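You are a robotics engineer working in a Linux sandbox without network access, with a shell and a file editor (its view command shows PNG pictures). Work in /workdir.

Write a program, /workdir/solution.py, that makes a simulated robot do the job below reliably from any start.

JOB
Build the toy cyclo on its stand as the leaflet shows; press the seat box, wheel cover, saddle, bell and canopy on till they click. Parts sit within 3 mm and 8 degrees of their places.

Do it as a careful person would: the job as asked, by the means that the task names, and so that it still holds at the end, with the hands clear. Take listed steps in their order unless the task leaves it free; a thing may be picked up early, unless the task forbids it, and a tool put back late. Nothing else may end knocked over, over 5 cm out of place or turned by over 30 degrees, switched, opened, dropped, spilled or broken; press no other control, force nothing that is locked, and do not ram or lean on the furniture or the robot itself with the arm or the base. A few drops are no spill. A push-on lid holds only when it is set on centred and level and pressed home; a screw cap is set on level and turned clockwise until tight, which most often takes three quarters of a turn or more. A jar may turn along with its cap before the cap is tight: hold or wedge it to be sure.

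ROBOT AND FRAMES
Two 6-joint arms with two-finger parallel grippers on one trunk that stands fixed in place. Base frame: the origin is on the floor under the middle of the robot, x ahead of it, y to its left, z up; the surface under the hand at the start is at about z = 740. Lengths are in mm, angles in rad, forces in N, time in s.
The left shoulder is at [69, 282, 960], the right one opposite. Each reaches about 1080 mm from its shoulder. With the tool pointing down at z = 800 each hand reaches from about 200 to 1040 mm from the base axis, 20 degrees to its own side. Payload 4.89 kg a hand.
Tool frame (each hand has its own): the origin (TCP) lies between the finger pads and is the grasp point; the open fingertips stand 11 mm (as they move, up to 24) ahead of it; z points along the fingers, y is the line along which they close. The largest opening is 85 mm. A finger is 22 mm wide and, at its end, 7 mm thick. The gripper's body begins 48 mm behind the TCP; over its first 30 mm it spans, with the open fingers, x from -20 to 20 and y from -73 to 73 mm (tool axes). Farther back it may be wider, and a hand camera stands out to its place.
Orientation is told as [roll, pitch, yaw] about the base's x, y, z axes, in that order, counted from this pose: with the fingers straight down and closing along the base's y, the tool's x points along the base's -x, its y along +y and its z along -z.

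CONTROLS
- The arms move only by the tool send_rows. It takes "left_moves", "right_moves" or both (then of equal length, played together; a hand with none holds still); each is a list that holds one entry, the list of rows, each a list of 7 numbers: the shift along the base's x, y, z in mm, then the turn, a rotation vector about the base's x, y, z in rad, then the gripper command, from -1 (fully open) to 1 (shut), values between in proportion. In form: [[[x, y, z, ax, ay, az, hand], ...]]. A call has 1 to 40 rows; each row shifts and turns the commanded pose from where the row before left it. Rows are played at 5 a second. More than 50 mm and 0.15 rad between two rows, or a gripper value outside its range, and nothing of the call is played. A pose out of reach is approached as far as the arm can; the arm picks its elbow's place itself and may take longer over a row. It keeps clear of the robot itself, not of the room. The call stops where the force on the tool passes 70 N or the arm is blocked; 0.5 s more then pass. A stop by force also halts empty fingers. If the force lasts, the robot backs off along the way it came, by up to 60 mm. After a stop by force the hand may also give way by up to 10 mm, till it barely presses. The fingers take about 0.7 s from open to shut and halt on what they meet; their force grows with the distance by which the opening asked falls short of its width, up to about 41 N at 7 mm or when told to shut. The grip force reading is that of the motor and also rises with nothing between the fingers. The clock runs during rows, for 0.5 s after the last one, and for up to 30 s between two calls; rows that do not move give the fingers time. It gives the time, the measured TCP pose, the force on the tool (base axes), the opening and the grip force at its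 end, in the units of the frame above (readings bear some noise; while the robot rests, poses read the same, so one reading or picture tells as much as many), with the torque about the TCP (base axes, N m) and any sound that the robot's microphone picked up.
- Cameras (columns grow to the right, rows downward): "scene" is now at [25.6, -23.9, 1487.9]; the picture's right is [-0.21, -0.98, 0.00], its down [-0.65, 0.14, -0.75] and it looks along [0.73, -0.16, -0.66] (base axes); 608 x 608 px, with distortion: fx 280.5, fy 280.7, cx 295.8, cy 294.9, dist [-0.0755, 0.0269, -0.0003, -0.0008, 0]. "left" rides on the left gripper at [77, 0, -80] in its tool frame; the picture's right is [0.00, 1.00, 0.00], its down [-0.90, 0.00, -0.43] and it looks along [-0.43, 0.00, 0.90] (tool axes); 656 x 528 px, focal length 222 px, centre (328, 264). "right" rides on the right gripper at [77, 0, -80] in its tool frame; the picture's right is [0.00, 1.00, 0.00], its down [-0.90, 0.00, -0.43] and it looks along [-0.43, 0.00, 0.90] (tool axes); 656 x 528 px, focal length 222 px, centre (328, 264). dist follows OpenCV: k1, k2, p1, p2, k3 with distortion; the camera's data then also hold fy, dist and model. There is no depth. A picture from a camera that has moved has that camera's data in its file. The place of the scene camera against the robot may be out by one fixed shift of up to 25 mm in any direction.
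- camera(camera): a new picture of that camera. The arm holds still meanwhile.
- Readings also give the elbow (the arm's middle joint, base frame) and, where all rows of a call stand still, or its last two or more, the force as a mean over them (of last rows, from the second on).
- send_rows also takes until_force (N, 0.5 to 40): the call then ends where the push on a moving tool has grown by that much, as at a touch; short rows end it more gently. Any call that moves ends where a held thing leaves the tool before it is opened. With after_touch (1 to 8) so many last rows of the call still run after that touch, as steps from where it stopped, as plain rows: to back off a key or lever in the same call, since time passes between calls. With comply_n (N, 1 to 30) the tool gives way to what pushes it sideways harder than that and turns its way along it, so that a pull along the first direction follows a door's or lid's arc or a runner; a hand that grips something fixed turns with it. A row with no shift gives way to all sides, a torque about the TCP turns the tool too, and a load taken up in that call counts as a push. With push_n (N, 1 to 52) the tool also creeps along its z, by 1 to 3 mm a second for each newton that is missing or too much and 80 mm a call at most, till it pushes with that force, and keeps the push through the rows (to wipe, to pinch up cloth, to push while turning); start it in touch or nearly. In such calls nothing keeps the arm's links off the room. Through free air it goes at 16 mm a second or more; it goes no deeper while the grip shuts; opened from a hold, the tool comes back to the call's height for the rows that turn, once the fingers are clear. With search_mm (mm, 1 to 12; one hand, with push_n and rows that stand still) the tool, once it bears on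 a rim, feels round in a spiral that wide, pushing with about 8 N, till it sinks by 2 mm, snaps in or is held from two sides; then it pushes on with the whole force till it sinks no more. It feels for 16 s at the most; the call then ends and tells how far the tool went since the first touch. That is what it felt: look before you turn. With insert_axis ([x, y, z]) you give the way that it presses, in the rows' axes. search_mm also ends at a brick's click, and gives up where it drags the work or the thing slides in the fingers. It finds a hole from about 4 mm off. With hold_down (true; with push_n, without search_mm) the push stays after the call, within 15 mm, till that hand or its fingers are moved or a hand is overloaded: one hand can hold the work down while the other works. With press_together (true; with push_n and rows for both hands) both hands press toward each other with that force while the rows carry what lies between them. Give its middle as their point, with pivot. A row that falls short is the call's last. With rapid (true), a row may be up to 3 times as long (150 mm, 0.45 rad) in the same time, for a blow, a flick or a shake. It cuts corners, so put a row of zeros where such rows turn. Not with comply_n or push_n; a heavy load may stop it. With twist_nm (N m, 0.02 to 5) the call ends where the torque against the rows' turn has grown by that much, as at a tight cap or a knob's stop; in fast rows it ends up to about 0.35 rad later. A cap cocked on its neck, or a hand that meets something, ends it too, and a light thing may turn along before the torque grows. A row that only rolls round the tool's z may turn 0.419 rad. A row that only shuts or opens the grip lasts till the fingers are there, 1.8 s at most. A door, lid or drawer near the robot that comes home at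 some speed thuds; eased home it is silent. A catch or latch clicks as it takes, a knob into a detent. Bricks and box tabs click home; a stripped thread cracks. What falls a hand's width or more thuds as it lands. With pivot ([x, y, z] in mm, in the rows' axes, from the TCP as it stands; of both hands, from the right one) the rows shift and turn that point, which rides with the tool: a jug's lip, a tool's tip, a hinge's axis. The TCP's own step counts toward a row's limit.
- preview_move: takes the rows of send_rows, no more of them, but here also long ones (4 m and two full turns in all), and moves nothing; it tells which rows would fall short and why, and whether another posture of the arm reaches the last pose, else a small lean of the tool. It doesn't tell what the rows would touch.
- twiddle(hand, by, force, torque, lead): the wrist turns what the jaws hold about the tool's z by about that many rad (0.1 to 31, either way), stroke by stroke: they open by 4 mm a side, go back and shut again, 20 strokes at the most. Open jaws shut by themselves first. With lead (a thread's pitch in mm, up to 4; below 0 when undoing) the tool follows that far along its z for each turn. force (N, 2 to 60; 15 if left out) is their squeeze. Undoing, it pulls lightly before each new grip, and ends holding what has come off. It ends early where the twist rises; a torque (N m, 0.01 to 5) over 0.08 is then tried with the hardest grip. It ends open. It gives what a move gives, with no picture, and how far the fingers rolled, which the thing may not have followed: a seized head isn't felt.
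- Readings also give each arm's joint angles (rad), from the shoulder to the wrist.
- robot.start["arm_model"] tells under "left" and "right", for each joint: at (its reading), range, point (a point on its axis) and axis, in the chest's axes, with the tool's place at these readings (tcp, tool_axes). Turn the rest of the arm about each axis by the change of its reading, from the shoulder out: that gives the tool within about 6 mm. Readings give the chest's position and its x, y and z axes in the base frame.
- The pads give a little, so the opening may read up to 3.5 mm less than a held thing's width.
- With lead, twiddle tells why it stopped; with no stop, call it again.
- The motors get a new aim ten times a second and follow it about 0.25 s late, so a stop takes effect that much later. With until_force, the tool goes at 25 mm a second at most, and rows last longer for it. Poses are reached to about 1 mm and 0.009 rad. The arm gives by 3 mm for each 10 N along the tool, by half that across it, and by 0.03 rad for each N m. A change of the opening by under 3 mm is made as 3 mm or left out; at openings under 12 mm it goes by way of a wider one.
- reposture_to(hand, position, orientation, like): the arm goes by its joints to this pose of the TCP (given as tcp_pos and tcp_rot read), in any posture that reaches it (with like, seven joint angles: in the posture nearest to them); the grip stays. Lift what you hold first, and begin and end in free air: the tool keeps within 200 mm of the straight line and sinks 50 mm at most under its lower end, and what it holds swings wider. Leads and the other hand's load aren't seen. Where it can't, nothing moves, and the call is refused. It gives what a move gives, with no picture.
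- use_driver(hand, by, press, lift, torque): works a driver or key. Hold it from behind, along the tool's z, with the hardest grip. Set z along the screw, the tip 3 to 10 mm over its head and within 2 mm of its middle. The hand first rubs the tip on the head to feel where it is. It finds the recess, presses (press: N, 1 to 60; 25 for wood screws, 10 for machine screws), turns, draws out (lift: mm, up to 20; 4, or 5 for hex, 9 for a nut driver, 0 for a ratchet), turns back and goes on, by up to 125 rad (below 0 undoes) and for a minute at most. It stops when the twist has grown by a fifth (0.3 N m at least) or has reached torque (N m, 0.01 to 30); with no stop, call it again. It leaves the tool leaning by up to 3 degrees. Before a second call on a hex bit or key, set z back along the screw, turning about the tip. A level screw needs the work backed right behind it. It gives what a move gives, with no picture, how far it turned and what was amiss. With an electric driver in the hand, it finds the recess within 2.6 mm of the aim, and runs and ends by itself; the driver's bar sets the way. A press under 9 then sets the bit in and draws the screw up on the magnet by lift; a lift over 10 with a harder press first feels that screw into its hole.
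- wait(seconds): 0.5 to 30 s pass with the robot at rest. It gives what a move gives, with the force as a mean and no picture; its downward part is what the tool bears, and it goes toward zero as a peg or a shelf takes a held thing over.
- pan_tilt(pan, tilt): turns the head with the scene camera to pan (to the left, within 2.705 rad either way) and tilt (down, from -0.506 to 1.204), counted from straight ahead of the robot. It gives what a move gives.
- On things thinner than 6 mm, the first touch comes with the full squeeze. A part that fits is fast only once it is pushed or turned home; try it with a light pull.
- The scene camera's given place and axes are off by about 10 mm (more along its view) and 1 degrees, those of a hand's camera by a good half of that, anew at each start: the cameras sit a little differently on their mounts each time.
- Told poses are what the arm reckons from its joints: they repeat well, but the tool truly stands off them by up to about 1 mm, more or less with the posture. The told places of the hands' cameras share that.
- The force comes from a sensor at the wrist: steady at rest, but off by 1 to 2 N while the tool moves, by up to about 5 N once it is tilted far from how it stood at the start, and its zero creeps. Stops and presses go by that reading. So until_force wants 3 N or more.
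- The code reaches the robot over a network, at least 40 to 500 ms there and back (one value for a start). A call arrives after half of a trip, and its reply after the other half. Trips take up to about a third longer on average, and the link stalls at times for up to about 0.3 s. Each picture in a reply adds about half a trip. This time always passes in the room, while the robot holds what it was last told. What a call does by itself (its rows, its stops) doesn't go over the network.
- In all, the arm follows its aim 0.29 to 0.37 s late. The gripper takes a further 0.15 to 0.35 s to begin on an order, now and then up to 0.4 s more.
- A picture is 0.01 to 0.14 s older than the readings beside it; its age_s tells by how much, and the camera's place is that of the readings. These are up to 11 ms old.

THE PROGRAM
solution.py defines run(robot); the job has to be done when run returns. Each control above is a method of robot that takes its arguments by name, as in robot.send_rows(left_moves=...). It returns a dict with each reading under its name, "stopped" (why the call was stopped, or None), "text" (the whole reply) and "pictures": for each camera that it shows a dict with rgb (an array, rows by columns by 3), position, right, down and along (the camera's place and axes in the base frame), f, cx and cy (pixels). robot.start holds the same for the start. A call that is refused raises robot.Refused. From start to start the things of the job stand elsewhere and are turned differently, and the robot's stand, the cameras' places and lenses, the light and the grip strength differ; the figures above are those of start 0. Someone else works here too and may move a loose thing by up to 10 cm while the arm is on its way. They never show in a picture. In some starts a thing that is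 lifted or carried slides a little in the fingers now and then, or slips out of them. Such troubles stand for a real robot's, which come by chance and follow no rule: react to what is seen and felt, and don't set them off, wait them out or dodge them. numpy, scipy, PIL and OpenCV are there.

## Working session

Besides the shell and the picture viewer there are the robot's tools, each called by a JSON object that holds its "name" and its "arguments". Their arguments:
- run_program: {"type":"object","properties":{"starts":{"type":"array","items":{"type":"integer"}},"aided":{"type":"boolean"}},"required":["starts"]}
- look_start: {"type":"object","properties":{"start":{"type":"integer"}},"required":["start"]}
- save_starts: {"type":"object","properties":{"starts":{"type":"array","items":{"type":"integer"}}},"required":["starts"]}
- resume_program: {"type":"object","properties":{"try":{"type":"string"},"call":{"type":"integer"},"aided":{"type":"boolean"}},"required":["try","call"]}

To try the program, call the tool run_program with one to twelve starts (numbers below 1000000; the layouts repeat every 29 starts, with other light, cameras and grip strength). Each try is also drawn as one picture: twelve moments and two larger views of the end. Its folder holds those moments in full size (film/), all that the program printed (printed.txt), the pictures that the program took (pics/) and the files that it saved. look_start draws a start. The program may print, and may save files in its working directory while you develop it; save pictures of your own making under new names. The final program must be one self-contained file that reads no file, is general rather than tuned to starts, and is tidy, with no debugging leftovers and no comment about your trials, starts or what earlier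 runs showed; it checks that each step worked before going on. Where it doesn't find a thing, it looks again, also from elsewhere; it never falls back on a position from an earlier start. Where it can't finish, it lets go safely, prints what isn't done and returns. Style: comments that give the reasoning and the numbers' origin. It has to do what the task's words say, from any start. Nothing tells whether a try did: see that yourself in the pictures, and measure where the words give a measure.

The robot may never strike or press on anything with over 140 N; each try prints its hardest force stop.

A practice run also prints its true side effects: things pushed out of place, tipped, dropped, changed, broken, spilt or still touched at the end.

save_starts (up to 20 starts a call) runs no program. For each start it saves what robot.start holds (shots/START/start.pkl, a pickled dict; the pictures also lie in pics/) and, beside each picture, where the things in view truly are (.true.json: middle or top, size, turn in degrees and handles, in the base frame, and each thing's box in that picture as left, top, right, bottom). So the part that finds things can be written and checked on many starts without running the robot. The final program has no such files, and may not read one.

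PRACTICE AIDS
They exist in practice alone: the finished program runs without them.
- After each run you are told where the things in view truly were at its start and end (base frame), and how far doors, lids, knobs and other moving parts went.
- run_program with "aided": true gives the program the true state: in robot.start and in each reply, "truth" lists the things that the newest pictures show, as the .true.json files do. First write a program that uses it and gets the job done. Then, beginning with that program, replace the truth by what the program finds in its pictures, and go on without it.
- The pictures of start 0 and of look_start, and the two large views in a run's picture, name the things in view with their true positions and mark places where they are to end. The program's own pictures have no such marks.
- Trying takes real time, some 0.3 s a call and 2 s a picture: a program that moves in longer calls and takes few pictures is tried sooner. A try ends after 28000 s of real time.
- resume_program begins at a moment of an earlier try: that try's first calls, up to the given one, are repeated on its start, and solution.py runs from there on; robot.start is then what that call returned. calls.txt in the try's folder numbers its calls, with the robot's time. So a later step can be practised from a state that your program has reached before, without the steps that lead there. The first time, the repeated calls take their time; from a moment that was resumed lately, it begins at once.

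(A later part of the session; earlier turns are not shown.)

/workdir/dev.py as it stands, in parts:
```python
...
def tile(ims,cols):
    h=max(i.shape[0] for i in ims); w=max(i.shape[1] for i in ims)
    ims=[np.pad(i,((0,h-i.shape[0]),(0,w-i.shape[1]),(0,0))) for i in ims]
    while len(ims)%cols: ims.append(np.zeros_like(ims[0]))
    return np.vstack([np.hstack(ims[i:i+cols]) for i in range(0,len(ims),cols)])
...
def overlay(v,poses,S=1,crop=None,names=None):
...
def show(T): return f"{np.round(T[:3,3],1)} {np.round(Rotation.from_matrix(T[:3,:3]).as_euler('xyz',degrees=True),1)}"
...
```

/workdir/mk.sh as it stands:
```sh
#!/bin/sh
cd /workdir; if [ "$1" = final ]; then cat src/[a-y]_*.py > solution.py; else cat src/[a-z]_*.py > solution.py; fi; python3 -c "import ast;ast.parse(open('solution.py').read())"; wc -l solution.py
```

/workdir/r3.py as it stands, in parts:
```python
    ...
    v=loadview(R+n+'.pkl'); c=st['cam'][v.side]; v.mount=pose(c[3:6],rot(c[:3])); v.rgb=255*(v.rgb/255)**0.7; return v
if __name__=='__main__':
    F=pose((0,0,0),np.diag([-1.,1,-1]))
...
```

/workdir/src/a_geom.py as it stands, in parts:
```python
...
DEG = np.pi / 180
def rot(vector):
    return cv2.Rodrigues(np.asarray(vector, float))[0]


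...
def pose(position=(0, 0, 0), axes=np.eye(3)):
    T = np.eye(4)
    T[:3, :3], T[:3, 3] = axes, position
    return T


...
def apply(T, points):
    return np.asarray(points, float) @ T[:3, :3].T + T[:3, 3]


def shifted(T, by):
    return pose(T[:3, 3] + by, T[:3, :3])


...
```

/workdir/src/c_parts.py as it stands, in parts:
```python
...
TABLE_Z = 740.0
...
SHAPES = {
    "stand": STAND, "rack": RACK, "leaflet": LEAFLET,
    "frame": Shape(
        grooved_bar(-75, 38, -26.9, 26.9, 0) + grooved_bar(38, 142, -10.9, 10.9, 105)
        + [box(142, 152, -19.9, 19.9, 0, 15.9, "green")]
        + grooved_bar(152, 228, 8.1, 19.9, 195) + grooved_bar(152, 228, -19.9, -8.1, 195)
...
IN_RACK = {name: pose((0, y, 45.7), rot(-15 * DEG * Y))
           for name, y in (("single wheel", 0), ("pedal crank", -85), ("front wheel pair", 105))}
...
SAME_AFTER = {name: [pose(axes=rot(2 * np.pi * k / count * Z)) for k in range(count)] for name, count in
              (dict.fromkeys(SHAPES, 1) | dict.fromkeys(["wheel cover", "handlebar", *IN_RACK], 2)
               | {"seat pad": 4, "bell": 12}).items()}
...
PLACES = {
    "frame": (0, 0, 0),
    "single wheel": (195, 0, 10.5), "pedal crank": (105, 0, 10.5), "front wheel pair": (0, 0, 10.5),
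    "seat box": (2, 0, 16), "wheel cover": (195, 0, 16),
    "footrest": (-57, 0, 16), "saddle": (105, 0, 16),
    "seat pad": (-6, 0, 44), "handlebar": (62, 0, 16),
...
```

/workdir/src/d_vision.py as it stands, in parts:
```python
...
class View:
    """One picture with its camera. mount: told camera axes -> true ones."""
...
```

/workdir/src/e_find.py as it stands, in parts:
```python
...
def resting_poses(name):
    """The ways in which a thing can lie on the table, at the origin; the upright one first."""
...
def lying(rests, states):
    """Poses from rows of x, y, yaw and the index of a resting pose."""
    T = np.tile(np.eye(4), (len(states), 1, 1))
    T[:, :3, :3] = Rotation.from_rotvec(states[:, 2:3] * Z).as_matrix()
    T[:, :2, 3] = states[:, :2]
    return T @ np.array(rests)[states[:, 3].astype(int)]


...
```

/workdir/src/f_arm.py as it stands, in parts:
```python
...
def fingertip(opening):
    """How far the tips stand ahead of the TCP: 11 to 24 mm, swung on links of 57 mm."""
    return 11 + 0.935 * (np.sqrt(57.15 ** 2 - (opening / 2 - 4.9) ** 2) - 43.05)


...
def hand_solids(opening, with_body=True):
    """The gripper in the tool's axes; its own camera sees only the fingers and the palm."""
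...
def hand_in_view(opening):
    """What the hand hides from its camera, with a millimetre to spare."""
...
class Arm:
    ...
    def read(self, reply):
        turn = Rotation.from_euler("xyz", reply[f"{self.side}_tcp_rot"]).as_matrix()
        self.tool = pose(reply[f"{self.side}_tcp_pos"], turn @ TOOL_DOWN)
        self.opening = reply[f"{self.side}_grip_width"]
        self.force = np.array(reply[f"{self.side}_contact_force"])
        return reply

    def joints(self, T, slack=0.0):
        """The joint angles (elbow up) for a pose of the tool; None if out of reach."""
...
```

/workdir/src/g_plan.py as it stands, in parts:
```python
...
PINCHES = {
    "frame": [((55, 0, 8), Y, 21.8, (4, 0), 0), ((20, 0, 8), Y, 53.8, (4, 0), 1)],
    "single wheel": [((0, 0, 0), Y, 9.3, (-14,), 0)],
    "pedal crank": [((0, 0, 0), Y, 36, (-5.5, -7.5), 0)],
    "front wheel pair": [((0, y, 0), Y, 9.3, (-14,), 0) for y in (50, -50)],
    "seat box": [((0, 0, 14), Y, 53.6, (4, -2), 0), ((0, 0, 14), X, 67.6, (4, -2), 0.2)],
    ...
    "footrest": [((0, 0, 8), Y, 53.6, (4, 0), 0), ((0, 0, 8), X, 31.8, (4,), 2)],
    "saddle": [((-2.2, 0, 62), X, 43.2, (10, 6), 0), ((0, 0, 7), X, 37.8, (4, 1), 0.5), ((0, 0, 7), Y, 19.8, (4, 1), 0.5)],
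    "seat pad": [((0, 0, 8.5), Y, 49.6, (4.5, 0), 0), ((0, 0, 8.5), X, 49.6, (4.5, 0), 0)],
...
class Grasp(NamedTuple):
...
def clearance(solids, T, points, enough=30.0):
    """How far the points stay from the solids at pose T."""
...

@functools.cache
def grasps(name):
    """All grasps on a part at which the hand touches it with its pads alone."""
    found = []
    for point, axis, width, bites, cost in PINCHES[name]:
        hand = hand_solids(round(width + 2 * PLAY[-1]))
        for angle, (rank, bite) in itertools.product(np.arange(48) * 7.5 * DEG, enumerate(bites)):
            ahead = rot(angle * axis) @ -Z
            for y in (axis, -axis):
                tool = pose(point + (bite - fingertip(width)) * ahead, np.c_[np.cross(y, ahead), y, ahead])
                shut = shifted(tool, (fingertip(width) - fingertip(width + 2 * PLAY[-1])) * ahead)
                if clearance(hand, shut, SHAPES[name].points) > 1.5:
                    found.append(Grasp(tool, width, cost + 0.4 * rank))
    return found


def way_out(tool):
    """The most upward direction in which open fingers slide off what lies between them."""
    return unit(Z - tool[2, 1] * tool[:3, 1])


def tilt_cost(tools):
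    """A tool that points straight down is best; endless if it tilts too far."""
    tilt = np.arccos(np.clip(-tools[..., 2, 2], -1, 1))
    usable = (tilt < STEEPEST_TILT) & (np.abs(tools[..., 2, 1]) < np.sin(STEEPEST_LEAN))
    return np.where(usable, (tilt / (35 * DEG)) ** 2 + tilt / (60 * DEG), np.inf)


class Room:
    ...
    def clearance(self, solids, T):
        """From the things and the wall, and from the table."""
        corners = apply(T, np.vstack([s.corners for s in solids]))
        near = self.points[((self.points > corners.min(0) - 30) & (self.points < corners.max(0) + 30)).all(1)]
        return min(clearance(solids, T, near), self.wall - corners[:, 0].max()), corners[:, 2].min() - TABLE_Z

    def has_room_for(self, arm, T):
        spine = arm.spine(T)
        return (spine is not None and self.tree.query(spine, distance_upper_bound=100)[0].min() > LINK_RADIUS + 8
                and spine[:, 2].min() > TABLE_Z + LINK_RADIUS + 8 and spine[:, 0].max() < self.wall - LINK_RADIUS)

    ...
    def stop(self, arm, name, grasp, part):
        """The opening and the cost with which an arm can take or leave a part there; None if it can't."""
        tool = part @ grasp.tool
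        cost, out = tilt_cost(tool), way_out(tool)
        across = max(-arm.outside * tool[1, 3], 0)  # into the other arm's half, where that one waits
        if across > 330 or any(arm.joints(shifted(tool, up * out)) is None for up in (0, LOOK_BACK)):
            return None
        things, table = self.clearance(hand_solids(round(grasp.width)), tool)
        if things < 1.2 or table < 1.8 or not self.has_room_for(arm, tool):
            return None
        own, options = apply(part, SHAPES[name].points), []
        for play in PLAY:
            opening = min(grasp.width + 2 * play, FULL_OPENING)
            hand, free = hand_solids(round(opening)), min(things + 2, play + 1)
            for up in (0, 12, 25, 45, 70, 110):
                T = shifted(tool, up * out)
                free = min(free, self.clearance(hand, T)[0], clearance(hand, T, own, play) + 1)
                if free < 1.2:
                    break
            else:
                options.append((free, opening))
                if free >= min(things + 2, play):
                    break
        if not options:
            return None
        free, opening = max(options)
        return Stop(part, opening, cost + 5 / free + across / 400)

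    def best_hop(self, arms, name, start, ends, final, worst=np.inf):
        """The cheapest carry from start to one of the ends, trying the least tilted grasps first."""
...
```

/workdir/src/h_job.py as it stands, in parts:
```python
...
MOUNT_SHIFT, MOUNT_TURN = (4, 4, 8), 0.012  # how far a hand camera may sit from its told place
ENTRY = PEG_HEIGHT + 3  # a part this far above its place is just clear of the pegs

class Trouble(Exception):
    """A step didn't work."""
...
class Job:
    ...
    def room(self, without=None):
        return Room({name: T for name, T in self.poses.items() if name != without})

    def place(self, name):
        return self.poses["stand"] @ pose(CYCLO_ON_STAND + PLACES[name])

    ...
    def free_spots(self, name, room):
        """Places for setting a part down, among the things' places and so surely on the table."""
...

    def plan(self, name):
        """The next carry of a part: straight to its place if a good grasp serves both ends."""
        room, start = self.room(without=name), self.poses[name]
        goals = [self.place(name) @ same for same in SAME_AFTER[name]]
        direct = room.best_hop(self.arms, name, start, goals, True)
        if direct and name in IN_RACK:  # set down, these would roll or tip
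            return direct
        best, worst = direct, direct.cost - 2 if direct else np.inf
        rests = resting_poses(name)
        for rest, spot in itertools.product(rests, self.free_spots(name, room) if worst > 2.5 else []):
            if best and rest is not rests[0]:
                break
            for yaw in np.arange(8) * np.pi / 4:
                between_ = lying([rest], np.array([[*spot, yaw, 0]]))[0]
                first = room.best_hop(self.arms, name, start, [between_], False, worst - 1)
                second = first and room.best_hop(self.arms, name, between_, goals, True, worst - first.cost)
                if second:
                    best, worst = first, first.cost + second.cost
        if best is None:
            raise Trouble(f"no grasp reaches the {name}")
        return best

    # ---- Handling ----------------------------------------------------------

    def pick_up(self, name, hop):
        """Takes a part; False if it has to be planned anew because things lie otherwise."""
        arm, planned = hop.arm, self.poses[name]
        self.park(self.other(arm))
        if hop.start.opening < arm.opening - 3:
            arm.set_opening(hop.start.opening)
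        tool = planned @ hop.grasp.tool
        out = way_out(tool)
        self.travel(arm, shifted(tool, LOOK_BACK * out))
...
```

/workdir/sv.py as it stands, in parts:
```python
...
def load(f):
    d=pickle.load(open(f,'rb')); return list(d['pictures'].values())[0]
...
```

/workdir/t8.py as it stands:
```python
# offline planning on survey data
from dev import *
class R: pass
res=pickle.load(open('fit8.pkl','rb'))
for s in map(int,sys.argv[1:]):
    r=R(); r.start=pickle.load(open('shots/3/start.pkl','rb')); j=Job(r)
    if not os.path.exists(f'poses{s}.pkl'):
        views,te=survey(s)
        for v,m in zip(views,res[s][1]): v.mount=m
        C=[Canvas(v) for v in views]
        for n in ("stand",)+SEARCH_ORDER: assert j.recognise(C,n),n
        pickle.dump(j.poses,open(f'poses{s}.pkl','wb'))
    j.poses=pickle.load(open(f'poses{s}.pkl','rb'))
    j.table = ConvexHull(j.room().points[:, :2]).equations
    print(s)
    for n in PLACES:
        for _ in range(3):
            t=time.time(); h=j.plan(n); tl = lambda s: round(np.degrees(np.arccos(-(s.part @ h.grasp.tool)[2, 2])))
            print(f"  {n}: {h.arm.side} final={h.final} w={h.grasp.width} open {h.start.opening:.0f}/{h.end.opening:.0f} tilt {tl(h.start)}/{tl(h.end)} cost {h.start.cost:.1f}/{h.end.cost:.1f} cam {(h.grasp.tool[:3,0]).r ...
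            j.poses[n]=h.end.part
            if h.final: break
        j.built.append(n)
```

```bash
cd /workdir; python3 - <<'E'
s=open('src/g_plan.py').read()
a=s.index('@functools.cache\ndef grasps'); b=s.index('def way_out')
s=s[:a]+'''@functools.cache
def grasps(name):
    """Each pinch from all round; set off sideways, a tilted pad gets deeper with its corner."""
    found = []
    for point, axis, width, bites, cost in PINCHES[name]:
        for angle, (rank, bite), aside in itertools.product(np.arange(48) * 7.5 * DEG, enumerate(bites), (0, 6, -6)):
            ahead = rot(angle * axis) @ -Z
            for y in (axis, -axis):
                axes = np.c_[np.cross(y, ahead), y, ahead]
                tool = pose(point + axes @ (aside, 0, bite - fingertip(width)), axes)
                found.append(Grasp(tool, width, cost + 0.4 * rank + 0.1 * abs(aside)))
    return found


'''+s[b:]
s=s.replace('''        things, table = self.clearance(hand_solids(round(grasp.width)), tool)
        if things < 1.2 or table < 1.8 or not self.has_room_for(arm, tool):
            return None
        own, options = apply(part, SHAPES[name].points), []
''','''        shut, own, options = hand_solids(round(grasp.width)), apply(part, SHAPES[name].points), []
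        if min(apply(tool, s.corners)[:, 2].min() for s in shut) < TABLE_Z + 1.8 or clearance(shut, tool, own) < -0.6:
            return None
        things = self.clearance(shut, tool)[0]
        if things < 1.2 or not self.has_room_for(arm, tool):
            return None
''')
s=s.replace('''((-2.2, 0, 62), X, 43.2, (10, 6), 0), ((0, 0, 7), X, 37.8, (4, 1), 0.5), ((0, 0, 7), Y, 19.8, (4, 1), 0.5)]''','''((-2.2, 0, 62), X, 43.2, (9, 4, 1), 0), ((0, 0, 7), X, 37.8, (4, 1), 0.3),
               ((0, 0, 7), Y, 19.8, (4, 1), 0.3)]''')
open('src/g_plan.py','w').write(s)
E
(python3 t8.py 32 29 34 36 37 > o1.txt 2>&1 &  python3 t8.py 51 40 42 45 52 > o2.txt 2>&1; wait); cat o1.txt o2.txt | grep -v "tilt 0/0 cost [01]../[01].."
```

```text
32
  single wheel: left final=True w=9.3 open 29/29 tilt 15/0 cost 1.1/1.1 cam [-1.  0.  0.] at [660. 375.] (2.9s)
  pedal crank: left final=True w=36 open 56/56 tilt 15/0 cost 1.2/0.8 cam [ 1. -0.  0.] at [575. 376.] (3.9s)
  front wheel pair: left final=True w=9.3 open 29/29 tilt 8/7 cost 0.7/0.9 cam [ 1.   0.  -0.1] at [765. 375.] (2.1s)
  saddle: right final=True w=43.2 open 63/63 tilt 46/45 cost 2.9/2.9 cam [ 0.   0.7 -0.7] at [ 583. -241.] (0.6s)
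29
  single wheel: left final=True w=9.3 open 29/29 tilt 15/0 cost 1.1/1.4 cam [-1.  0.  0.] at [710. 275.] (2.0s)
  pedal crank: left final=True w=36 open 56/56 tilt 15/0 cost 1.2/1.0 cam [ 1. -0.  0.] at [625. 276.] (6.1s)
  front wheel pair: left final=True w=9.3 open 29/29 tilt 8/7 cost 0.7/0.9 cam [-1.   0.   0.1] at [815. 275.] (2.1s)
  saddle: right final=True w=43.2 open 63/63 tilt 46/45 cost 2.9/2.9 cam [ 0.  -0.7  0.7] at [ 690. -565.] (0.2s)
34
  single wheel: left final=True w=9.3 open 29/29 tilt 15/0 cost 1.1/1.1 cam [-1.  0.  0.] at [610. 375.] (2.7s)
  pedal crank: left final=True w=36 open 56/56 tilt 15/0 cost 1.2/0.8 cam [ 1. -0.  0.] at [525. 376.] (3.5s)
  front wheel pair: left final=True w=9.3 open 29/29 tilt 8/7 cost 0.7/0.9 cam [-1.   0.   0.1] at [715. 375.] (1.9s)
  saddle: right final=True w=43.2 open 63/63 tilt 38/52 cost 2.3/3.6 cam [ 0.  -0.6  0.8] at [ 794. -383.] (0.3s)
  seat pad: right final=True w=49.6 open 70/64 tilt 8/7 cost 0.6/1.5 cam [ 1.   0.  -0.1] at [ 872. -224.] (2.0s)
36
  frame: left final=True w=53.8 open 74/74 tilt 15/15 cost 0.9/0.9 cam [ 1.  -0.   0.3] at [938. 155.] (0.8s)
  single wheel: left final=True w=9.3 open 29/29 tilt 15/0 cost 1.1/1.0 cam [-1.  0.  0.] at [760. 425.] (2.7s)
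  pedal crank: left final=True w=36 open 56/56 tilt 15/0 cost 1.2/0.7 cam [ 1. -0.  0.] at [675. 425.] (3.0s)
  front wheel pair: left final=True w=9.3 open 29/29 tilt 8/7 cost 0.7/0.9 cam [-1.   0.   0.1] at [865. 424.] (1.5s)
Traceback (most recent call last):
  File "/workdir/t8.py", line 18, in <module>
    t=time.time(); h=j.plan(n); tl = lambda s: round(np.degrees(np.arccos(-(s.part @ h.grasp.tool)[2, 2])))
                     ~~~~~~^^^
  File "/workdir/src/h_job.py", line 222, in plan
    raise Trouble(f"no grasp reaches the {name}")
dev.Trouble: no grasp reaches the saddle
51
  frame: left final=True w=21.8 open 42/42 tilt 7/7 cost 0.6/0.8 cam [-1.   0.  -0.1] at [849. 163.] (1.7s)
  single wheel: left final=False w=9.3 open 29/29 tilt 8/8 cost 0.7/0.7 cam [ 1.   0.  -0.1] at [860. 275.] (16.4s)
  pedal crank: left final=True w=36 open 56/56 tilt 0/15 cost 1.0/1.7 cam [-1.   0.   0.3] at [775. 276.] (5.1s)
  front wheel pair: left final=True w=9.3 open 29/29 tilt 8/8 cost 0.7/0.9 cam [ 1.   0.  -0.1] at [965. 275.] (0.9s)
Traceback (most recent call last):
  File "/workdir/t8.py", line 18, in <module>
    t=time.time(); h=j.plan(n); tl = lambda s: round(np.degrees(np.arccos(-(s.part @ h.grasp.tool)[2, 2])))
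                     ~~~~~~^^^
  File "/workdir/src/h_job.py", line 222, in plan
    raise Trouble(f"no grasp reaches the {name}")
dev.Trouble: no grasp reaches the saddle
```

```bash
cd /workdir; cat > t9.py <<'E'
from dev import *
class R: pass
def why(room,a,n,g,P):
    T=P@g.tool; s=room.stop(a,n,g,P)
    return (int(a.joints(T) is not None),int(a.joints(shifted(T,70*way_out(T))) is not None),np.round(room.clearance(hand_solids(round(g.width)),T),1).tolist(),round(float(clearance(hand_solids(round(g.width)),T,apply(P,SHAPES[n].points))),1),int(room.has_room_for(a,T)),s and (s.opening,round(float(s.cost),1)))
for st in (36,51):
    r=R(); r.start=pickle.load(open('shots/3/start.pkl','rb')); j=Job(r); j.poses=pickle.load(open(f'poses{st}.pkl','rb'))
    j.table = ConvexHull(j.room().points[:, :2]).equations
    if st==51:
        n='single wheel'; j.poses['frame']=j.place('frame'); room=j.room(n); print(j.place(n)[:3,3])
        for g in grasps(n):
            T=j.place(n)@g.tool
            if tilt_cost(T)<9 and g.cost==0 and T[1,2]<0 and g.tool[1,1]>0: print(T[:3,2],why(room,j.arms[0],n,g,j.place(n)))
    for n in list(PLACES)[:7]: j.poses[n]=j.place(n); j.built.append(n)
    n='saddle'; room=j.room(n); print(j.free_spots(n,room), show(j.poses['stand']), show(j.poses[n]), room.wall)
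    c=0
    for g in grasps(n):
        T=j.poses[n]@g.tool
        if tilt_cost(T)<9 and g.width>40 and -0.75<g.tool[2,2]<-0.65 and g.tool[0,1]>0:
            print(g.cost,g.tool[:3,2],g.tool[:3,0],why(room,j.arms[1],n,g,j.poses[n]))
E
python3 t9.py
```

```text
[array([555, -25]), array([ 655, -350]), array([ 605, -200])] [719.9 172.2 739.8] [ -0.   -0.1 -90. ] [ 600.2 -169.5  753.2] [ 89.7 -10.3 144.4] 1195.110709161982
0.0 [ 0.   -0.71 -0.71] [ 0.    0.71 -0.71] (1, 1, [-29.3, -5.9], -0.1, 0, None)
0.6000000000000001 [ 0.   -0.71 -0.71] [ 0.    0.71 -0.71] (1, 1, [-27.0, -1.7], -0.1, 0, None)
0.6000000000000001 [ 0.   -0.71 -0.71] [ 0.    0.71 -0.71] (1, 1, [-31.7, -10.0], -0.1, 0, None)
0.4 [ 0.   -0.71 -0.71] [ 0.    0.71 -0.71] (1, 1, [-26.9, -2.4], -0.1, 0, None)
1.0 [ 0.   -0.71 -0.71] [ 0.    0.71 -0.71] (1, 1, [-24.3, 1.8], -0.1, 0, None)
1.0 [ 0.   -0.71 -0.71] [ 0.    0.71 -0.71] (1, 1, [-28.8, -6.5], -0.1, 0, None)
0.8 [ 0.   -0.71 -0.71] [ 0.    0.71 -0.71] (1, 1, [-25.2, -0.3], -0.1, 0, None)
1.4000000000000001 [ 0.   -0.71 -0.71] [ 0.    0.71 -0.71] (1, 1, [-22.6, 3.9], -0.1, 0, None)
1.4000000000000001 [ 0.   -0.71 -0.71] [ 0.    0.71 -0.71] (1, 1, [-27.1, -4.4], -0.1, 0, None)
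[ 819.79 -212.77  794.32]
[-0.   -0.87 -0.5 ] (1, 1, [-16.0, 25.0], -0.2, 1, None)
[-0.   -0.79 -0.61] (1, 1, [-10.4, 45.0], -0.2, 1, None)
[-0.   -0.71 -0.71] (1, 1, [-2.6, 56.4], -0.2, 1, None)
[-0.   -0.61 -0.79] (1, 1, [-2.3, 58.7], -0.2, 1, None)
[-0.   -0.5  -0.87] (1, 0, [-0.4, 60.9], -0.2, 1, None)
[-0.   -0.38 -0.92] (0, 0, [0.8, 63.0], -0.2, 0, None)
[-0.   -0.26 -0.97] (0, 0, [2.3, 65.0], -0.2, 0, None)
[-0.   -0.13 -0.99] (0, 0, [4.3, 66.8], -0.2, 0, None)
[array([655, -75]), array([730, 150]), array([ 680, -250])] [819.9  22.3 739.9] [ -0.   0. -90.] [ 911.1 -521.1  752.7] [ 90.2  -9.3 147.3] 1292.328132947032
0.0 [ 0.   -0.71 -0.71] [ 0.    0.71 -0.71] (0, 0, [30.0, -6.4], -0.1, 0, None)
0.6000000000000001 [ 0.   -0.71 -0.71] [ 0.    0.71 -0.71] (0, 0, [30.0, -2.2], -0.1, 0, None)
0.6000000000000001 [ 0.   -0.71 -0.71] [ 0.    0.71 -0.71] (0, 0, [30.0, -10.6], -0.1, 0, None)
0.4 [ 0.   -0.71 -0.71] [ 0.    0.71 -0.71] (0, 0, [30.0, -2.9], -0.1, 0, None)
1.0 [ 0.   -0.71 -0.71] [ 0.    0.71 -0.71] (0, 0, [30.0, 1.3], -0.1, 0, None)
1.0 [ 0.   -0.71 -0.71] [ 0.    0.71 -0.71] (0, 0, [30.0, -7.1], -0.1, 0, None)
0.8 [ 0.   -0.71 -0.71] [ 0.    0.71 -0.71] (0, 0, [30.0, -0.8], -0.1, 0, None)
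1.4000000000000001 [ 0.   -0.71 -0.71] [ 0.    0.71 -0.71] (0, 0, [30.0, 3.4], -0.1, 0, None)
1.4000000000000001 [ 0.   -0.71 -0.71] [ 0.    0.71 -0.71] (0, 0, [30.0, -5.0], -0.1, 0, None)
```

```bash
cd /workdir; python3 - <<'E'
s=open('src/g_plan.py').read()
s=s.replace("9.3, (-14,), 0)","9.3, (-16, -23, -28), 0)")
open('src/g_plan.py','w').write(s)
s=open('src/h_job.py').read()
a=s.index('    def plan(self, name):'); b=s.index('    # ---- Handling')
s=s[:a]+'''    def plan(self, name):
        """The next carry of a part: straight to its place if a good grasp serves both ends."""
        room, start = self.room(without=name), self.poses[name]
        goals = [self.place(name) @ same for same in SAME_AFTER[name]]
        spots, rests = self.free_spots(name, room), resting_poses(name)

        def on_spots(rest):
            return lying([rest], np.array([(*spot, k * np.pi / 4, 0) for spot in spots for k in range(8)]).reshape(-1, 4))

        def by_way_of_standing(start, worst=np.inf):
            """A carry that stands the part upright on a free spot, from where it can be put on."""
            ends = list(on_spots(rests[0]))
            while ends and (hop := room.best_hop(self.arms, name, start, ends, False, worst - 1.2)):
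                if room.best_hop(self.arms, name, hop.end.part, goals, True, worst - hop.cost):
                    return hop
                ends = [end for end in ends if end is not hop.end.part]
            return None

        direct = room.best_hop(self.arms, name, start, goals, True)
        if direct and name in IN_RACK:  # set down, these would roll or tip
            return direct
        if hop := by_way_of_standing(start, direct.cost - REGRASP_COST if direct else np.inf) or direct:
            return hop
        # Hemmed in or upside down: first into the open, on the side that it lies on if that will do.
        for rest in sorted(rests, key=lambda rest: -rest[2, :3] @ start[2, :3]):
            for end in on_spots(rest):
                hop = room.best_hop(self.arms, name, start, [end], False)
                if hop and by_way_of_standing(end):
                    return hop
        raise Trouble(f"no grasp reaches the {name}")

'''+s[b:]
s=s.replace("ENTRY = PEG","REGRASP_COST = 1.5  # as bad as a tilt of 35 degrees\nENTRY = PEG")
open('src/h_job.py','w').write(s)
E
(python3 t8.py  36 37 > o1.txt 2>&1 &  python3 t8.py 51 40 42 45 52 > o2.txt 2>&1; wait); cat o1.txt o2.txt | grep -v "tilt [0-9]*/[078] cost [01]../[01].. .*([0-9]\..s)"; ./mk.sh
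```

```text
36
  frame: left final=True w=53.8 open 74/74 tilt 15/15 cost 0.9/0.9 cam [ 1.  -0.   0.3] at [938. 155.] (1.0s)
  saddle: right final=False w=37.8 open 58/58 tilt 10/5 cost 0.7/0.6 cam [ 0. -0. -1.] at [ 600. -169.] (2.8s)
  saddle: right final=False w=43.2 open 63/63 tilt 40/45 cost 2.5/2.9 cam [ 0.   0.7 -0.7] at [557.   9.] (4.7s)
37
  single wheel: left final=True w=9.3 open 29/29 tilt 7/23 cost 0.6/2.1 cam [ 0.9  0.  -0.4] at [810. 275.] (3.0s)
  saddle: right final=False w=43.2 open 63/63 tilt 38/53 cost 2.3/3.6 cam [ 0.  -0.6  0.8] at [ 992. -324.] (1.0s)
  seat pad: right final=True w=49.6 open 70/70 tilt 15/15 cost 0.9/1.2 cam [-1.   0.   0.3] at [ 961. -123.] (0.6s)
  canopy: left final=False w=53.8 open 74/74 tilt 30/30 cost 1.7/1.7 cam [ 0.9  0.  -0.5] at [950.  -1.] (1.2s)
51
  single wheel: left final=True w=9.3 open 29/29 tilt 15/30 cost 0.9/2.7 cam [-0.9  0.   0.5] at [860. 275.] (5.5s)
  pedal crank: left final=True w=36 open 56/56 tilt 0/15 cost 1.0/1.7 cam [-1.   0.   0.3] at [775. 276.] (4.1s)
  saddle: right final=False w=37.8 open 58/58 tilt 12/12 cost 0.9/0.8 cam [ 0.  -0.1 -1. ] at [ 911. -521.] (1.9s)
  saddle: right final=False w=43.2 open 63/63 tilt 25/60 cost 1.4/4.4 cam [ 0.   0.5 -0.9] at [657. -41.] (3.2s)
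Traceback (most recent call last):
  File "/workdir/t8.py", line 18, in <module>
    t=time.time(); h=j.plan(n); tl = lambda s: round(np.degrees(np.arccos(-(s.part @ h.grasp.tool)[2, 2])))
                     ~~~~~~^^^
  File "/workdir/src/h_job.py", line 233, in plan
    raise Trouble(f"no grasp reaches the {name}")
dev.Trouble: no grasp reaches the bell
1532 solution.py
```

{"name": "run_program", "arguments": {"starts": [32], "aided": true}}

```text
start 32: the program ran to its end; ended at 624 s after 301 calls; force stops 0; side effects: none; picture: runs/009_start32/film.png
truly, at the start (base frame, mm): cyclo frame middle [488.0, 177.0, 753.0], turned -84.0 degrees; front wheel pair middle [765.0, 374.0, 786.0], turned -90.0 degrees; pedal crank middle [575.0, 376.0, 786.0], turned -90.0 degrees; single wheel middle [660.0, 376.0, 786.0], turned -90.0 degrees; footrest middle [892.0, -225.0, 760.0], turned -55.0 degrees; handlebar middle [667.0, -397.0, 784.0], turned -72.0 degrees; seat pad middle [913.0, -357.0, 748.0], turned 124.0 degrees; backrest middle [708.0, -313.0, 784.0], turned 136.0 degrees; seat box middle [738.0, -226.0, 759.0], turned 99.0 degrees; wheel cover middle [780.0, 40.0, 761.0], turned 30.0 degrees; saddle middle [570.0, -272.0, 753.0], turned -19.0 degrees; bell middle [828.0, -289.0, 748.0], turned 46.0 degrees; canopy middle [463.0, -45.0, 749.0], turned -35.0 degrees
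truly, at the end (base frame, mm): cyclo frame middle [605.0, 6.0, 784.0], turned -97.0 degrees; front wheel pair middle [614.0, 81.0, 792.0], turned 82.0 degrees; pedal crank middle [601.0, -22.0, 778.0], turned -97.0 degrees; single wheel middle [588.0, -113.0, 791.0], turned 82.0 degrees; footrest middle [624.0, 147.0, 827.0], turned -96.0 degrees; handlebar middle [663.0, 18.0, 774.0], turned 81.0 degrees; seat pad middle [621.0, 102.0, 838.0], turned 84.0 degrees; backrest middle [623.0, 77.0, 864.0], turned -95.0 degrees; seat box middle [615.0, 77.0, 814.0], turned -97.0 degrees; wheel cover middle [564.0, -217.0, 761.0], turned -62.0 degrees; saddle middle [584.0, 5.0, 784.0], turned -135.0 degrees; canopy middle [395.0, -58.0, 749.0], turned -33.0 degrees
p change [0.03 0.35 0.41] [-0.    0.18 -0.01] shift [-0.15  2.36  2.53] sup 0.70/133
   [241] grip change [ 0.32 -0.07 -0.56] [-0.08  0.05 -0.02] shift [0.22 1.55 2.15] sup 0.72/133
   [243] grip change [-0.07  0.02  0.31] [-0.01 -0.07 -0.01] shift [0.04 1.62 2.21] sup 0.75/131
   down None [-0.34 -0.95 -1.53] [0.9 0.2 0.7] 
   sits [ 3.04  0.42 -2.41] [ 0.7  1.5 -1.3] 0.12 119.0
[248] bell: right final=True w=17.9 open 38/38 tilt 0/0 cost 0.5/1.1 cam [ 0.9 -0.5  0. ] at [ 827. -288.] (6.9s)
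   [257] grip change [ 0.52 -0.06 -0.97] [0.01 0.32 0.02] shift [0.27 1.02 2.17] sup 0.72/31
   [260] grip change [0.16 0.11 0.13] [ 0.03 -0.11  0.01] shift [0.19 1.1  2.05] sup 0.66/32
   [262] grip change [ 0.53  0.09 -0.52] [0.03 0.13 0.02] shift [0.16 1.05 2.16] sup 0.68/33
   down None [-0.4   0.31 -2.67] [0.6 0.  0.1] 
   push 15 None [ -0.2    0.51 -38.57] [ 0.7 -0.2  0.1] [] []
   push 30 None [  0.57   0.59 -65.17] [-4.5 -5.  21.9] [] []
   push 45 None [  1.64   0.85 -65.47] [-9.4 -8.2 45.7] [] []
   sits [ 0.45  2.07 -0.17] [ 0.4  0.  -0. ] 0.04 77.0
[270] backrest: right final=True w=53.8 open 74/74 tilt 0/0 cost 0.5/0.6 cam [-1.  0.  0.] at [ 706. -311.] (0.1s)
   [281] grip change [ 0.16  0.3  -0.11] [0.03 0.63 0.09] shift [ 0.88  0.65 -0.47] sup 0.60/127
   [284] grip change [-0.12  0.04 -0.01] [ 0.06 -0.21  0.01] shift [ 0.57  0.37 -0.3 ] sup 0.53/127
   [286] grip change [0.17 0.23 0.38] [0.   0.   0.05] shift [ 0.8   0.29 -0.63] sup 0.51/126
   [288] grip change [-0.14 -0.27 -0.54] [-0.04  0.02  0.01] shift [ 0.67  0.66 -0.44] sup 0.55/124
   down stopped in row 11 (right hand): the force on the tool changed by as much as was asked; the commanded pose now lies on the row's line, as far along as the tool got [0.07 0.51 2.98] [1.3 0.1 1.1] 
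   sits [-0.28  0.62  0.03] [-0.8 -0.2 -0.2] 0.02 70.0
[293] canopy: right final=True w=53.8 open 74/74 tilt 0/0 cost 0.5/1.0 cam [-1.  0.  0.] at [462. -45.] (0.7s)
Traceback (most recent call last):
  File "solution.py", line 1530, in run
    try: _run(_spy)
         ~~~~^^^^^^
  File "solution.py", line 1476, in run
    Job(robot).build()
    ~~~~~~~~~~~~~~~~^^
  File "solution.py", line 1467, in build
    if self.pick_up(name, hop):
       ~~~~~~~~~~~~^^^^^^^^^^^
  File "solution.py", line 1391, in pick_up
    raise Trouble(f"the fingers closed to {width:.0f} mm instead of {hop.grasp.width:.0f} on the {name}")
<run_path>.Trouble: the fingers closed to 0 mm instead of 54 on the canopy
calls 301 sim 624s real 487s
```

```bash
cd /workdir; head -75 runs/009_start32/printed.txt | cut -c1-260
```

```text
   find stand (1) area 0.78 edges 0.19/2078 [622.5 123.7 739.9] [ -0.  -0. -90.]
   mounts ['[-2.4 -3.1 -9.4] [-0.3 -0.5  0.6]', '[  2.8   0.3 -12.1] [-0.6  0.3  0.1]'] {'stand': 0.86}
   mounts ['[-2.6 -2.5 -9.1] [-0.3 -0.4  0.6]', '[  1.4   2.5 -10.6] [-0.3  0.4  0.1]'] {'stand': 0.84, 'rack': 0.77, 'single': 0.68, 'pedal ': 0.79, 'front ': 0.78, 'frame': 0.74, 'wheel ': 0.77, 'seat p': 0.95, 'canopy': 0.88, 'handle': 0.78, 'backre': 0.8, 
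[28] frame: left final=True w=21.8 open 42/42 tilt 0/0 cost 0.7/0.7 cam [-1.  0.  0.] at [479. 253.] (2.2s)
   [39] grip change [-0.25  0.08 -0.71] [0.24 0.03 0.18] shift [-0.25 -0.18  0.12] sup 0.89/376
   [42] grip change [ 0.16 -0.06  0.47] [ 0.11 -0.    0.  ] shift [-0.17 -0.02  0.18] sup 0.88/381
   down None [ 0.12 -0.63 -0.16] [-1.1  0.2  4.9] 
   sits [ 0.62  0.08 -0.55] [ 0.2 -0.1 -0.2] 0.88 584.0
[47] single wheel: left final=True w=9.3 open 29/29 tilt 16/0 cost 1.0/1.1 cam [-1.  0.  0.] at [660. 376.] (3.6s)
   [58] grip change [-0.77  0.62  5.73] [ 0.43 -0.66  0.64] shift [-0.96 -0.37  0.02] sup 0.71/55
   [61] grip change [-0.49 -0.39 -0.74] [-0.72  0.19 -0.41] shift [-0.47  0.04 -0.18] sup 0.46/64
   [63] grip change [-0.23 -0.01  0.21] [-0.63  0.09 -0.01] shift [-0.53 -0.06 -0.06] sup 0.45/55
   [65] grip change [ 0.06  0.3  -0.32] [0.06 0.11 0.37] shift [-0.75  0.   -0.02] sup 0.42/50
   down None [ 0.43  0.06 -1.1 ] [-0.4 -0.7  3.5] 
   sits [ 0.26 -0.68 -0.78] [-0.8 -0.  -1.9] 0.3 86.0
[70] pedal crank: left final=True w=36 open 56/56 tilt 15/0 cost 1.1/0.8 cam [ 1. -0.  0.] at [575. 376.] (3.4s)
   [79] grip change [-0.08  0.42 -0.18] [-0.05  0.49 -0.07] shift [-0.33 -0.22  0.19] sup 0.55/121
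   [82] grip change [ 0.41 -0.13  0.08] [ 0.1  -0.72 -0.15] shift [-0.27 -0.55 -0.15] sup 0.57/100
   down None [-0.14  0.5   0.31] [-1.1  0.   3.8] 
   sits [-0.49  0.07 -0.23] [ 1.2 -1.1  0.3] 0.63 121.0
[87] front wheel pair: left final=True w=9.3 open 29/29 tilt 8/8 cost 0.6/0.7 cam [ 1.   0.  -0.1] at [765. 374.] (1.7s)
   [98] grip change [ 1.08  0.03 -0.41] [-0.29  0.1  -0.21] shift [ 0.05  0.07 -0.27] sup 0.72/336
   [101] grip change [-0.19  0.02  0.28] [-0.44  0.45 -0.16] shift [-0.   -0.09 -0.06] sup 0.71/334
   [103] grip change [-0.22 -0.34  0.  ] [-0.11  0.65 -0.01] shift [-0.12  0.09 -0.1 ] sup 0.73/326
   down None [ 0.15 -0.71 -0.16] [-0.6 -2.6  2.1] 
   sits [ 0.02 -0.75 -1.24] [-1.   0.2  0.3] 0.72 259.0
[108] seat box: right final=True w=53.6 open 74/59 tilt 0/0 cost 0.5/1.7 cam [-1.  0.  0.] at [ 737. -226.] (4.5s)
   [119] grip change [0.66 0.34 5.86] [ 0.14 -0.85 -0.24] shift [ 0.72 -0.17  0.45] sup 0.67/128
   [122] grip change [-0.09  0.21  0.19] [-0.04 -0.14  0.02] shift [ 0.71 -0.38  0.44] sup 0.66/121
   down None [0.7  0.24 0.44] [-0.8 -0.6  5.7] 
   push 15 None [ 0.75  0.03 -0.47] [-3.9 -2.5 15.7] [] []
   push 30 None [ 0.58  1.48 -6.46] [-6.3 -1.7 25.9] [] []
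   push 45 None [  0.79   1.66 -16.05] [-8.8 -5.8 42.1] [] []
   sits [ 0.43  0.54 -0.62] [-0.3 -0.5  0.3] 0.74 136.0
[130] wheel cover: right final=True w=46.8 open 67/67 tilt 0/0 cost 0.6/0.5 cam [ 1. -0.  0.] at [779.  40.] (0.3s)
   [140] grip change [-0.6   0.5   3.51] [ 0.18 -0.67  0.1 ] shift [ 0.89 -0.05  0.66] sup 0.81/136
   [143] grip change [ 0.06  0.24 -0.38] [ 0.01 -0.01 -0.13] shift [0.37 0.01 0.19] sup 0.86/137
   down None [0.82 0.36 1.13] [-0.2 -0.1  6.9] 
   push 15 None [ 1.3  -0.96 -2.67] [-0.1 -3.3 12. ] [] []
   push 30 None [  1.28  -1.62 -12.37] [-3.5 -5.6 23.8] [] []
   push 45 None [  1.86   0.36 -30.97] [-6.  -0.7 38.1] [] []
   sits [ 0.53  2.26 -2.28] [0.3 2.8 1.8] 0.84 161.0
[151] footrest: right final=True w=53.6 open 68/74 tilt 0/0 cost 0.7/1.2 cam [-1.  0.  0.] at [ 894. -228.] (1.2s)
   [161] grip change [-0.75  0.18 -0.76] [-0.02  1.18  0.16] shift [-0.09 -0.28  0.4 ] sup 0.81/79
   [164] grip change [ 0.   -0.09  0.32] [0.1  0.11 0.16] shift [ 0.42 -0.43  0.43] sup 0.90/80
   [166] grip change [0.03 0.04 0.16] [ 0.07 -0.08  0.09] shift [ 0.39 -0.34  0.56] sup 0.89/80
   [168] grip change [ 0.58 -0.5  -5.38] [ 0.35  0.1  -0.52] shift [ 0.24 -0.46  0.51] sup 0.88/77
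   down stopped in row 4 (right hand): the force on the tool changed by as much as was asked; the commanded pose now lies on the row's line, as far along as the tool got [ 2.22 -2.33 10.24] [ 0.8 -0.8  3.4] 
   sits [-2.25  2.17 -1.  ] [ 1.3  1.7 -6.4] 0.33 91.0
[173] saddle: right final=True w=43.2 open 63/63 tilt 46/45 cost 2.9/2.9 cam [ 0.   0.7 -0.7] at [ 582. -241.] (1.1s)
The saddle isn't where it was.
   find saddle (6) area 0.87 edges 0.47/277 [ 594.3 -263.4  753.3] [ 90.6  -8.1 -32.4]
[183] saddle: right final=True w=43.2 open 63/63 tilt 46/45 cost 3.0/2.9 cam [ 0.   0.7 -0.7] at [ 594. -263.] (0.4s)
   [193] grip change [-0.53  0.95  3.41] [ 0.35  5.02 -0.43] shift [-0.62  0.78  0.37] sup 0.58/174
   [196] grip change [-1.02 -0.16  1.11] [-0.01 -1.66 -0.1 ] shift [-0.15 -0.12 -0.84] sup 0.59/152
   [198] grip change [ 0.72 -0.14 -0.31] [ 0.12  1.31 -0.09] shift [ 0.21  0.25 -0.79] sup 0.68/156
   [200] grip change [ 0.21 -0.1   0.05] [-0.   -0.12 -0.02] shift [-0.91 -0.08 -1.18] sup 0.60/165
   down None [ 0.74 -0.27 -1.89] [ 1.6 -0.7  0.9] 
   push 15 None [-10.06  -0.6   -8.  ] [ 6.1 -1.2 12.7] [] []
   push 30 None [-23.38  -2.5  -14.69] [ 2.7 -6.5 22.6] [] []
   STOP 205 stopped in row 5 (right hand): the held thing left the tool; the commanded pose is now the measured one
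   push 45 stopped in row 5 (right hand): the held thing left the tool; the commanded pose is now the measured one [-34.34  -1.41 -29.82] [ 1.5 -1.8  0.4] [] []
   sits [-1.32 -1.57 -0.38] [-0.1  0.8 -0.2] 0.04 130.0
[208] seat pad: right final=True w=49.6 open 70/64 tilt 0/0 cost 0.5/1.0 cam [-0.  1.  0.] at [ 912. -357.] (2.0s)
   [217] grip change [ 0.98 -0.74  5.41] [-0.05 -1.09 -0.07] shift [0.12 3.11 1.35] sup 0.96/46
   [220] grip change [-0.06  0.06 -0.02] [ 0.05 -0.48  0.11] shift [0.34 1.   0.68] sup 0.97/45
   [222] grip change [-0.25  0.11  0.55] [ 0.01 -0.01  0.01] shift [0.55 0.57 0.45] sup 0.95/43
   down stopped in row 9 (right hand): the force on the tool changed by as much as was asked; the commanded pose now lies on the row's line, as far along as the tool got [ 0.07 -0.24  5.35] [0.9 0.4 1. ] 
   sits [ 0.13 -4.17 -0.59] [ 3.5 -0.7 -1.2] 0.74 80.0
[227] handlebar: right final=True w=19.8 open 40/40 tilt 0/0 cost 0.5/1.2 cam [ 0. -1.  0.] at [ 667. -397.] (2.6s)
   [238] grip change [0.03 0.35 0.41] [-0.    0.18 -0.01] shift [-0.15  2.36  2.53] sup 0.70/133
   [241] grip change [ 0.32 -0.07 -0.56] [-0.08  0.05 -0.02] shift [0.22 1.55 2.15] sup 0.72/133
   [243] grip change [-0.07  0.02  0.31] [-0.01 -0.07 -0.01] shift [0.04 1.62 2.21] sup 0.75/131
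   down None [-0.34 -0.95 -1.53] [0.9 0.2 0.7] 
   sits [ 3.04  0.42 -2.41] [ 0.7  1.5 -1.3] 0.12 119.0
```

View /workdir/runs/009_start32/film.png

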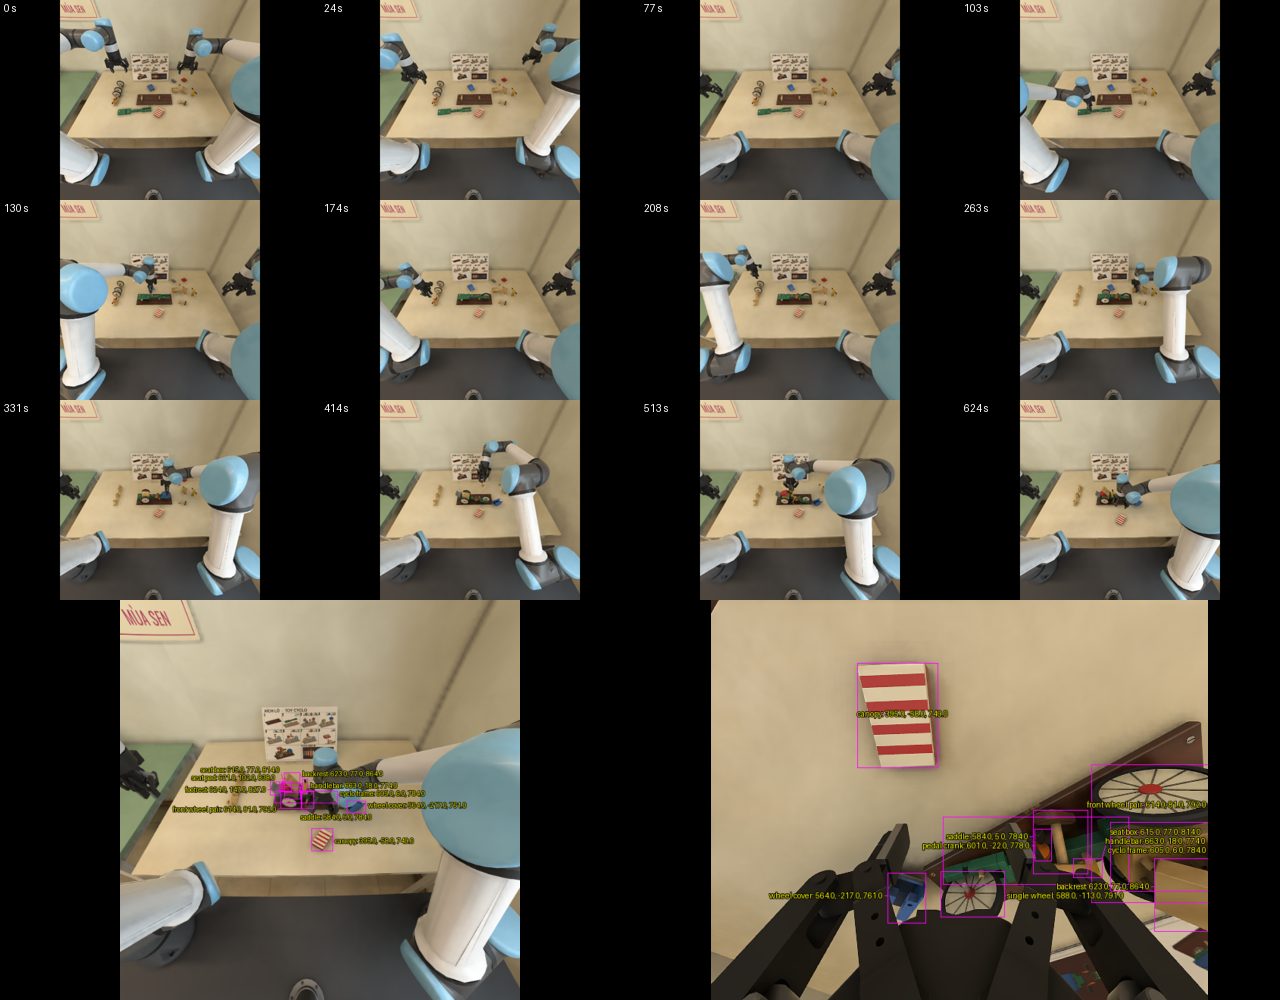

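```bash
cd /workdir; ls runs/009_start32/pics | tr '\n' ' ' | sed 's/[0-9a-z_]*.json //g' | tail -c 700; cat > lk.py <<'E'
# lk.py run n1 n2 ... : overlay of the model on saved looks
from dev import *
def look(run,n):
    d=pickle.load(open(f'{run}/look{n:03d}.pkl','rb')); f=glob.glob(f"{run}/pics/{n:03d}_{d['side']}.png")[0]
    v=View(dict(d['pic'],rgb=cv2.imread(f)[:,:,::-1]),d['side']); v.mount=d['mount']; v.hand=[(hand_in_view(round(d['opening'])),d['tool'])]
    P=dict(d['poses'])
    if d['held']: P[d['held'][0]]=d['tool']@d['held'][1]
    return v,P,d
if __name__=='__main__':
    run=glob.glob(f'/workdir/runs/{sys.argv[1]}*')[0]; ims=[]; S=float(os.environ.get('S',1.5)); crop=eval(os.environ.get('C','(110,60,546,400)'))
    for n in map(int,sys.argv[2:]):
        v,P,d=look(run,n); im=overlay(v,P if not os.environ.get('RAW') else {},S,crop).copy(); cv2.putText(im,str(n),(5,20),0,0.7,(0,255,0),2); ims.append(im)
    cv2.imwrite('v/a.png',tile(ims,int(os.environ.get('N',3))))
E
rm -f v/a.png; python3 lk.py 009 122 129 150 166 168 296
```

```text
png 122_left.png 125_left.png 127_left.png 133_left.png 139_right.png 146_right.png 149_right.png 158_right.png 162_right.png 169_right.png 173_right.png 182_right.png 185_right.png 193_right.png 196_right.png 198_right.png 200_right.png 205_right.png 210_right.png 212_right.png 214_right.png 216_right.png 220_right.png 228_right.png 231_right.png 233_right.png 235_right.png 244_right.png 247_right.png 254_right.png 257_right.png 259_right.png 264_right.png 269_right.png 276_right.png 279_right.png 281_right.png 287_right.png 290_right.png 297_right.png 300_right.png 302_right.png 310_right.png 313_right.png 322_right.png 325_right.png 327_right.png 329_right.png 335_right.png 338_right.png Traceback (most recent call last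):
  File "/workdir/lk.py", line 12, in <module>
    v,P,d=look(run,n); im=overlay(v,P if not os.environ.get('RAW') else {},S,crop).copy(); cv2.putText(im,str(n),(5,20),0,0.7,(0,255,0),2); ims.append(im)
          ~~~~^^^^^^^
  File "/workdir/lk.py", line 4, in look
    d=pickle.load(open(f'{run}/look{n:03d}.pkl','rb')); f=glob.glob(f"{run}/pics/{n:03d}_{d['side']}.png")[0]
                                                          ~~~~~~~~~~~~~~~~~~~~~~~~~~~~~~~~~~~~~~~~~~~~~~~~^^^
IndexError: list index out of range
```

View /workdir/v/a.png

```text
The path /workdir/v/a.png does not exist. Please provide a valid path.
```

```bash
cd /workdir; python3 - <<'E'
s=open('lk.py').read()
s=s.replace('''f=glob.glob(f"{run}/pics/{n:03d}_{d['side']}.png")[0]''','''L=sorted(glob.glob(f'{run}/look*.pkl')); F=[f for f in sorted(glob.glob(f'{run}/pics/*.png')) if '/000_' not in f and 'scene' not in f]; f=F[len(F)-len(L)+L.index(f'{run}/look{n:03d}.pkl')]''')
open('lk.py','w').write(s)
E
ls runs/009_start32/look* | wc -l; ls runs/009_start32/pics/*png | wc -l;  ls runs/009_start32/look* | tail -32 | grep -o "[0-9]*.pkl" | tr '\n' ' '; rm -f v/a.png; python3 lk.py 009 122 129 150 166 168 296
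```

```text
77
80
177.pkl 179.pkl 181.pkl 183.pkl 186.pkl 193.pkl 196.pkl 198.pkl 200.pkl 208.pkl 211.pkl 217.pkl 220.pkl 222.pkl 227.pkl 231.pkl 238.pkl 241.pkl 243.pkl 248.pkl 251.pkl 257.pkl 260.pkl 262.pkl 270.pkl 273.pkl 281.pkl 284.pkl 286.pkl 288.pkl 293.pkl 296.pkl Traceback (most recent call last):
  File "/workdir/lk.py", line 12, in <module>
    v,P,d=look(run,n); im=overlay(v,P if not os.environ.get('RAW') else {},S,crop).copy(); cv2.putText(im,str(n),(5,20),0,0.7,(0,255,0),2); ims.append(im)
          ~~~~^^^^^^^
  File "/workdir/lk.py", line 4, in look
    d=pickle.load(open(f'{run}/look{n:03d}.pkl','rb')); L=sorted(glob.glob(f'{run}/look*.pkl')); F=[f for f in sorted(glob.glob(f'{run}/pics/*.png')) if '/000_' not in f and 'scene' not in f]; f=F[len(F)-len(L)+L.index(f'{run}/look{n:03d}.pkl')]
                  ~~~~^^^^^^^^^^^^^^^^^^^^^^^^^^^^^^^
FileNotFoundError: [Errno 2] No such file or directory: '/workdir/runs/009_start32/look129.pkl'
```

View /workdir/v/a.png

```text
The path /workdir/v/a.png does not exist. Please provide a valid path.
```

```bash
cd /workdir; rm -f v/a.png; python3 lk.py 009 122 130 151 166 168 296
```

```text
(no output)
```

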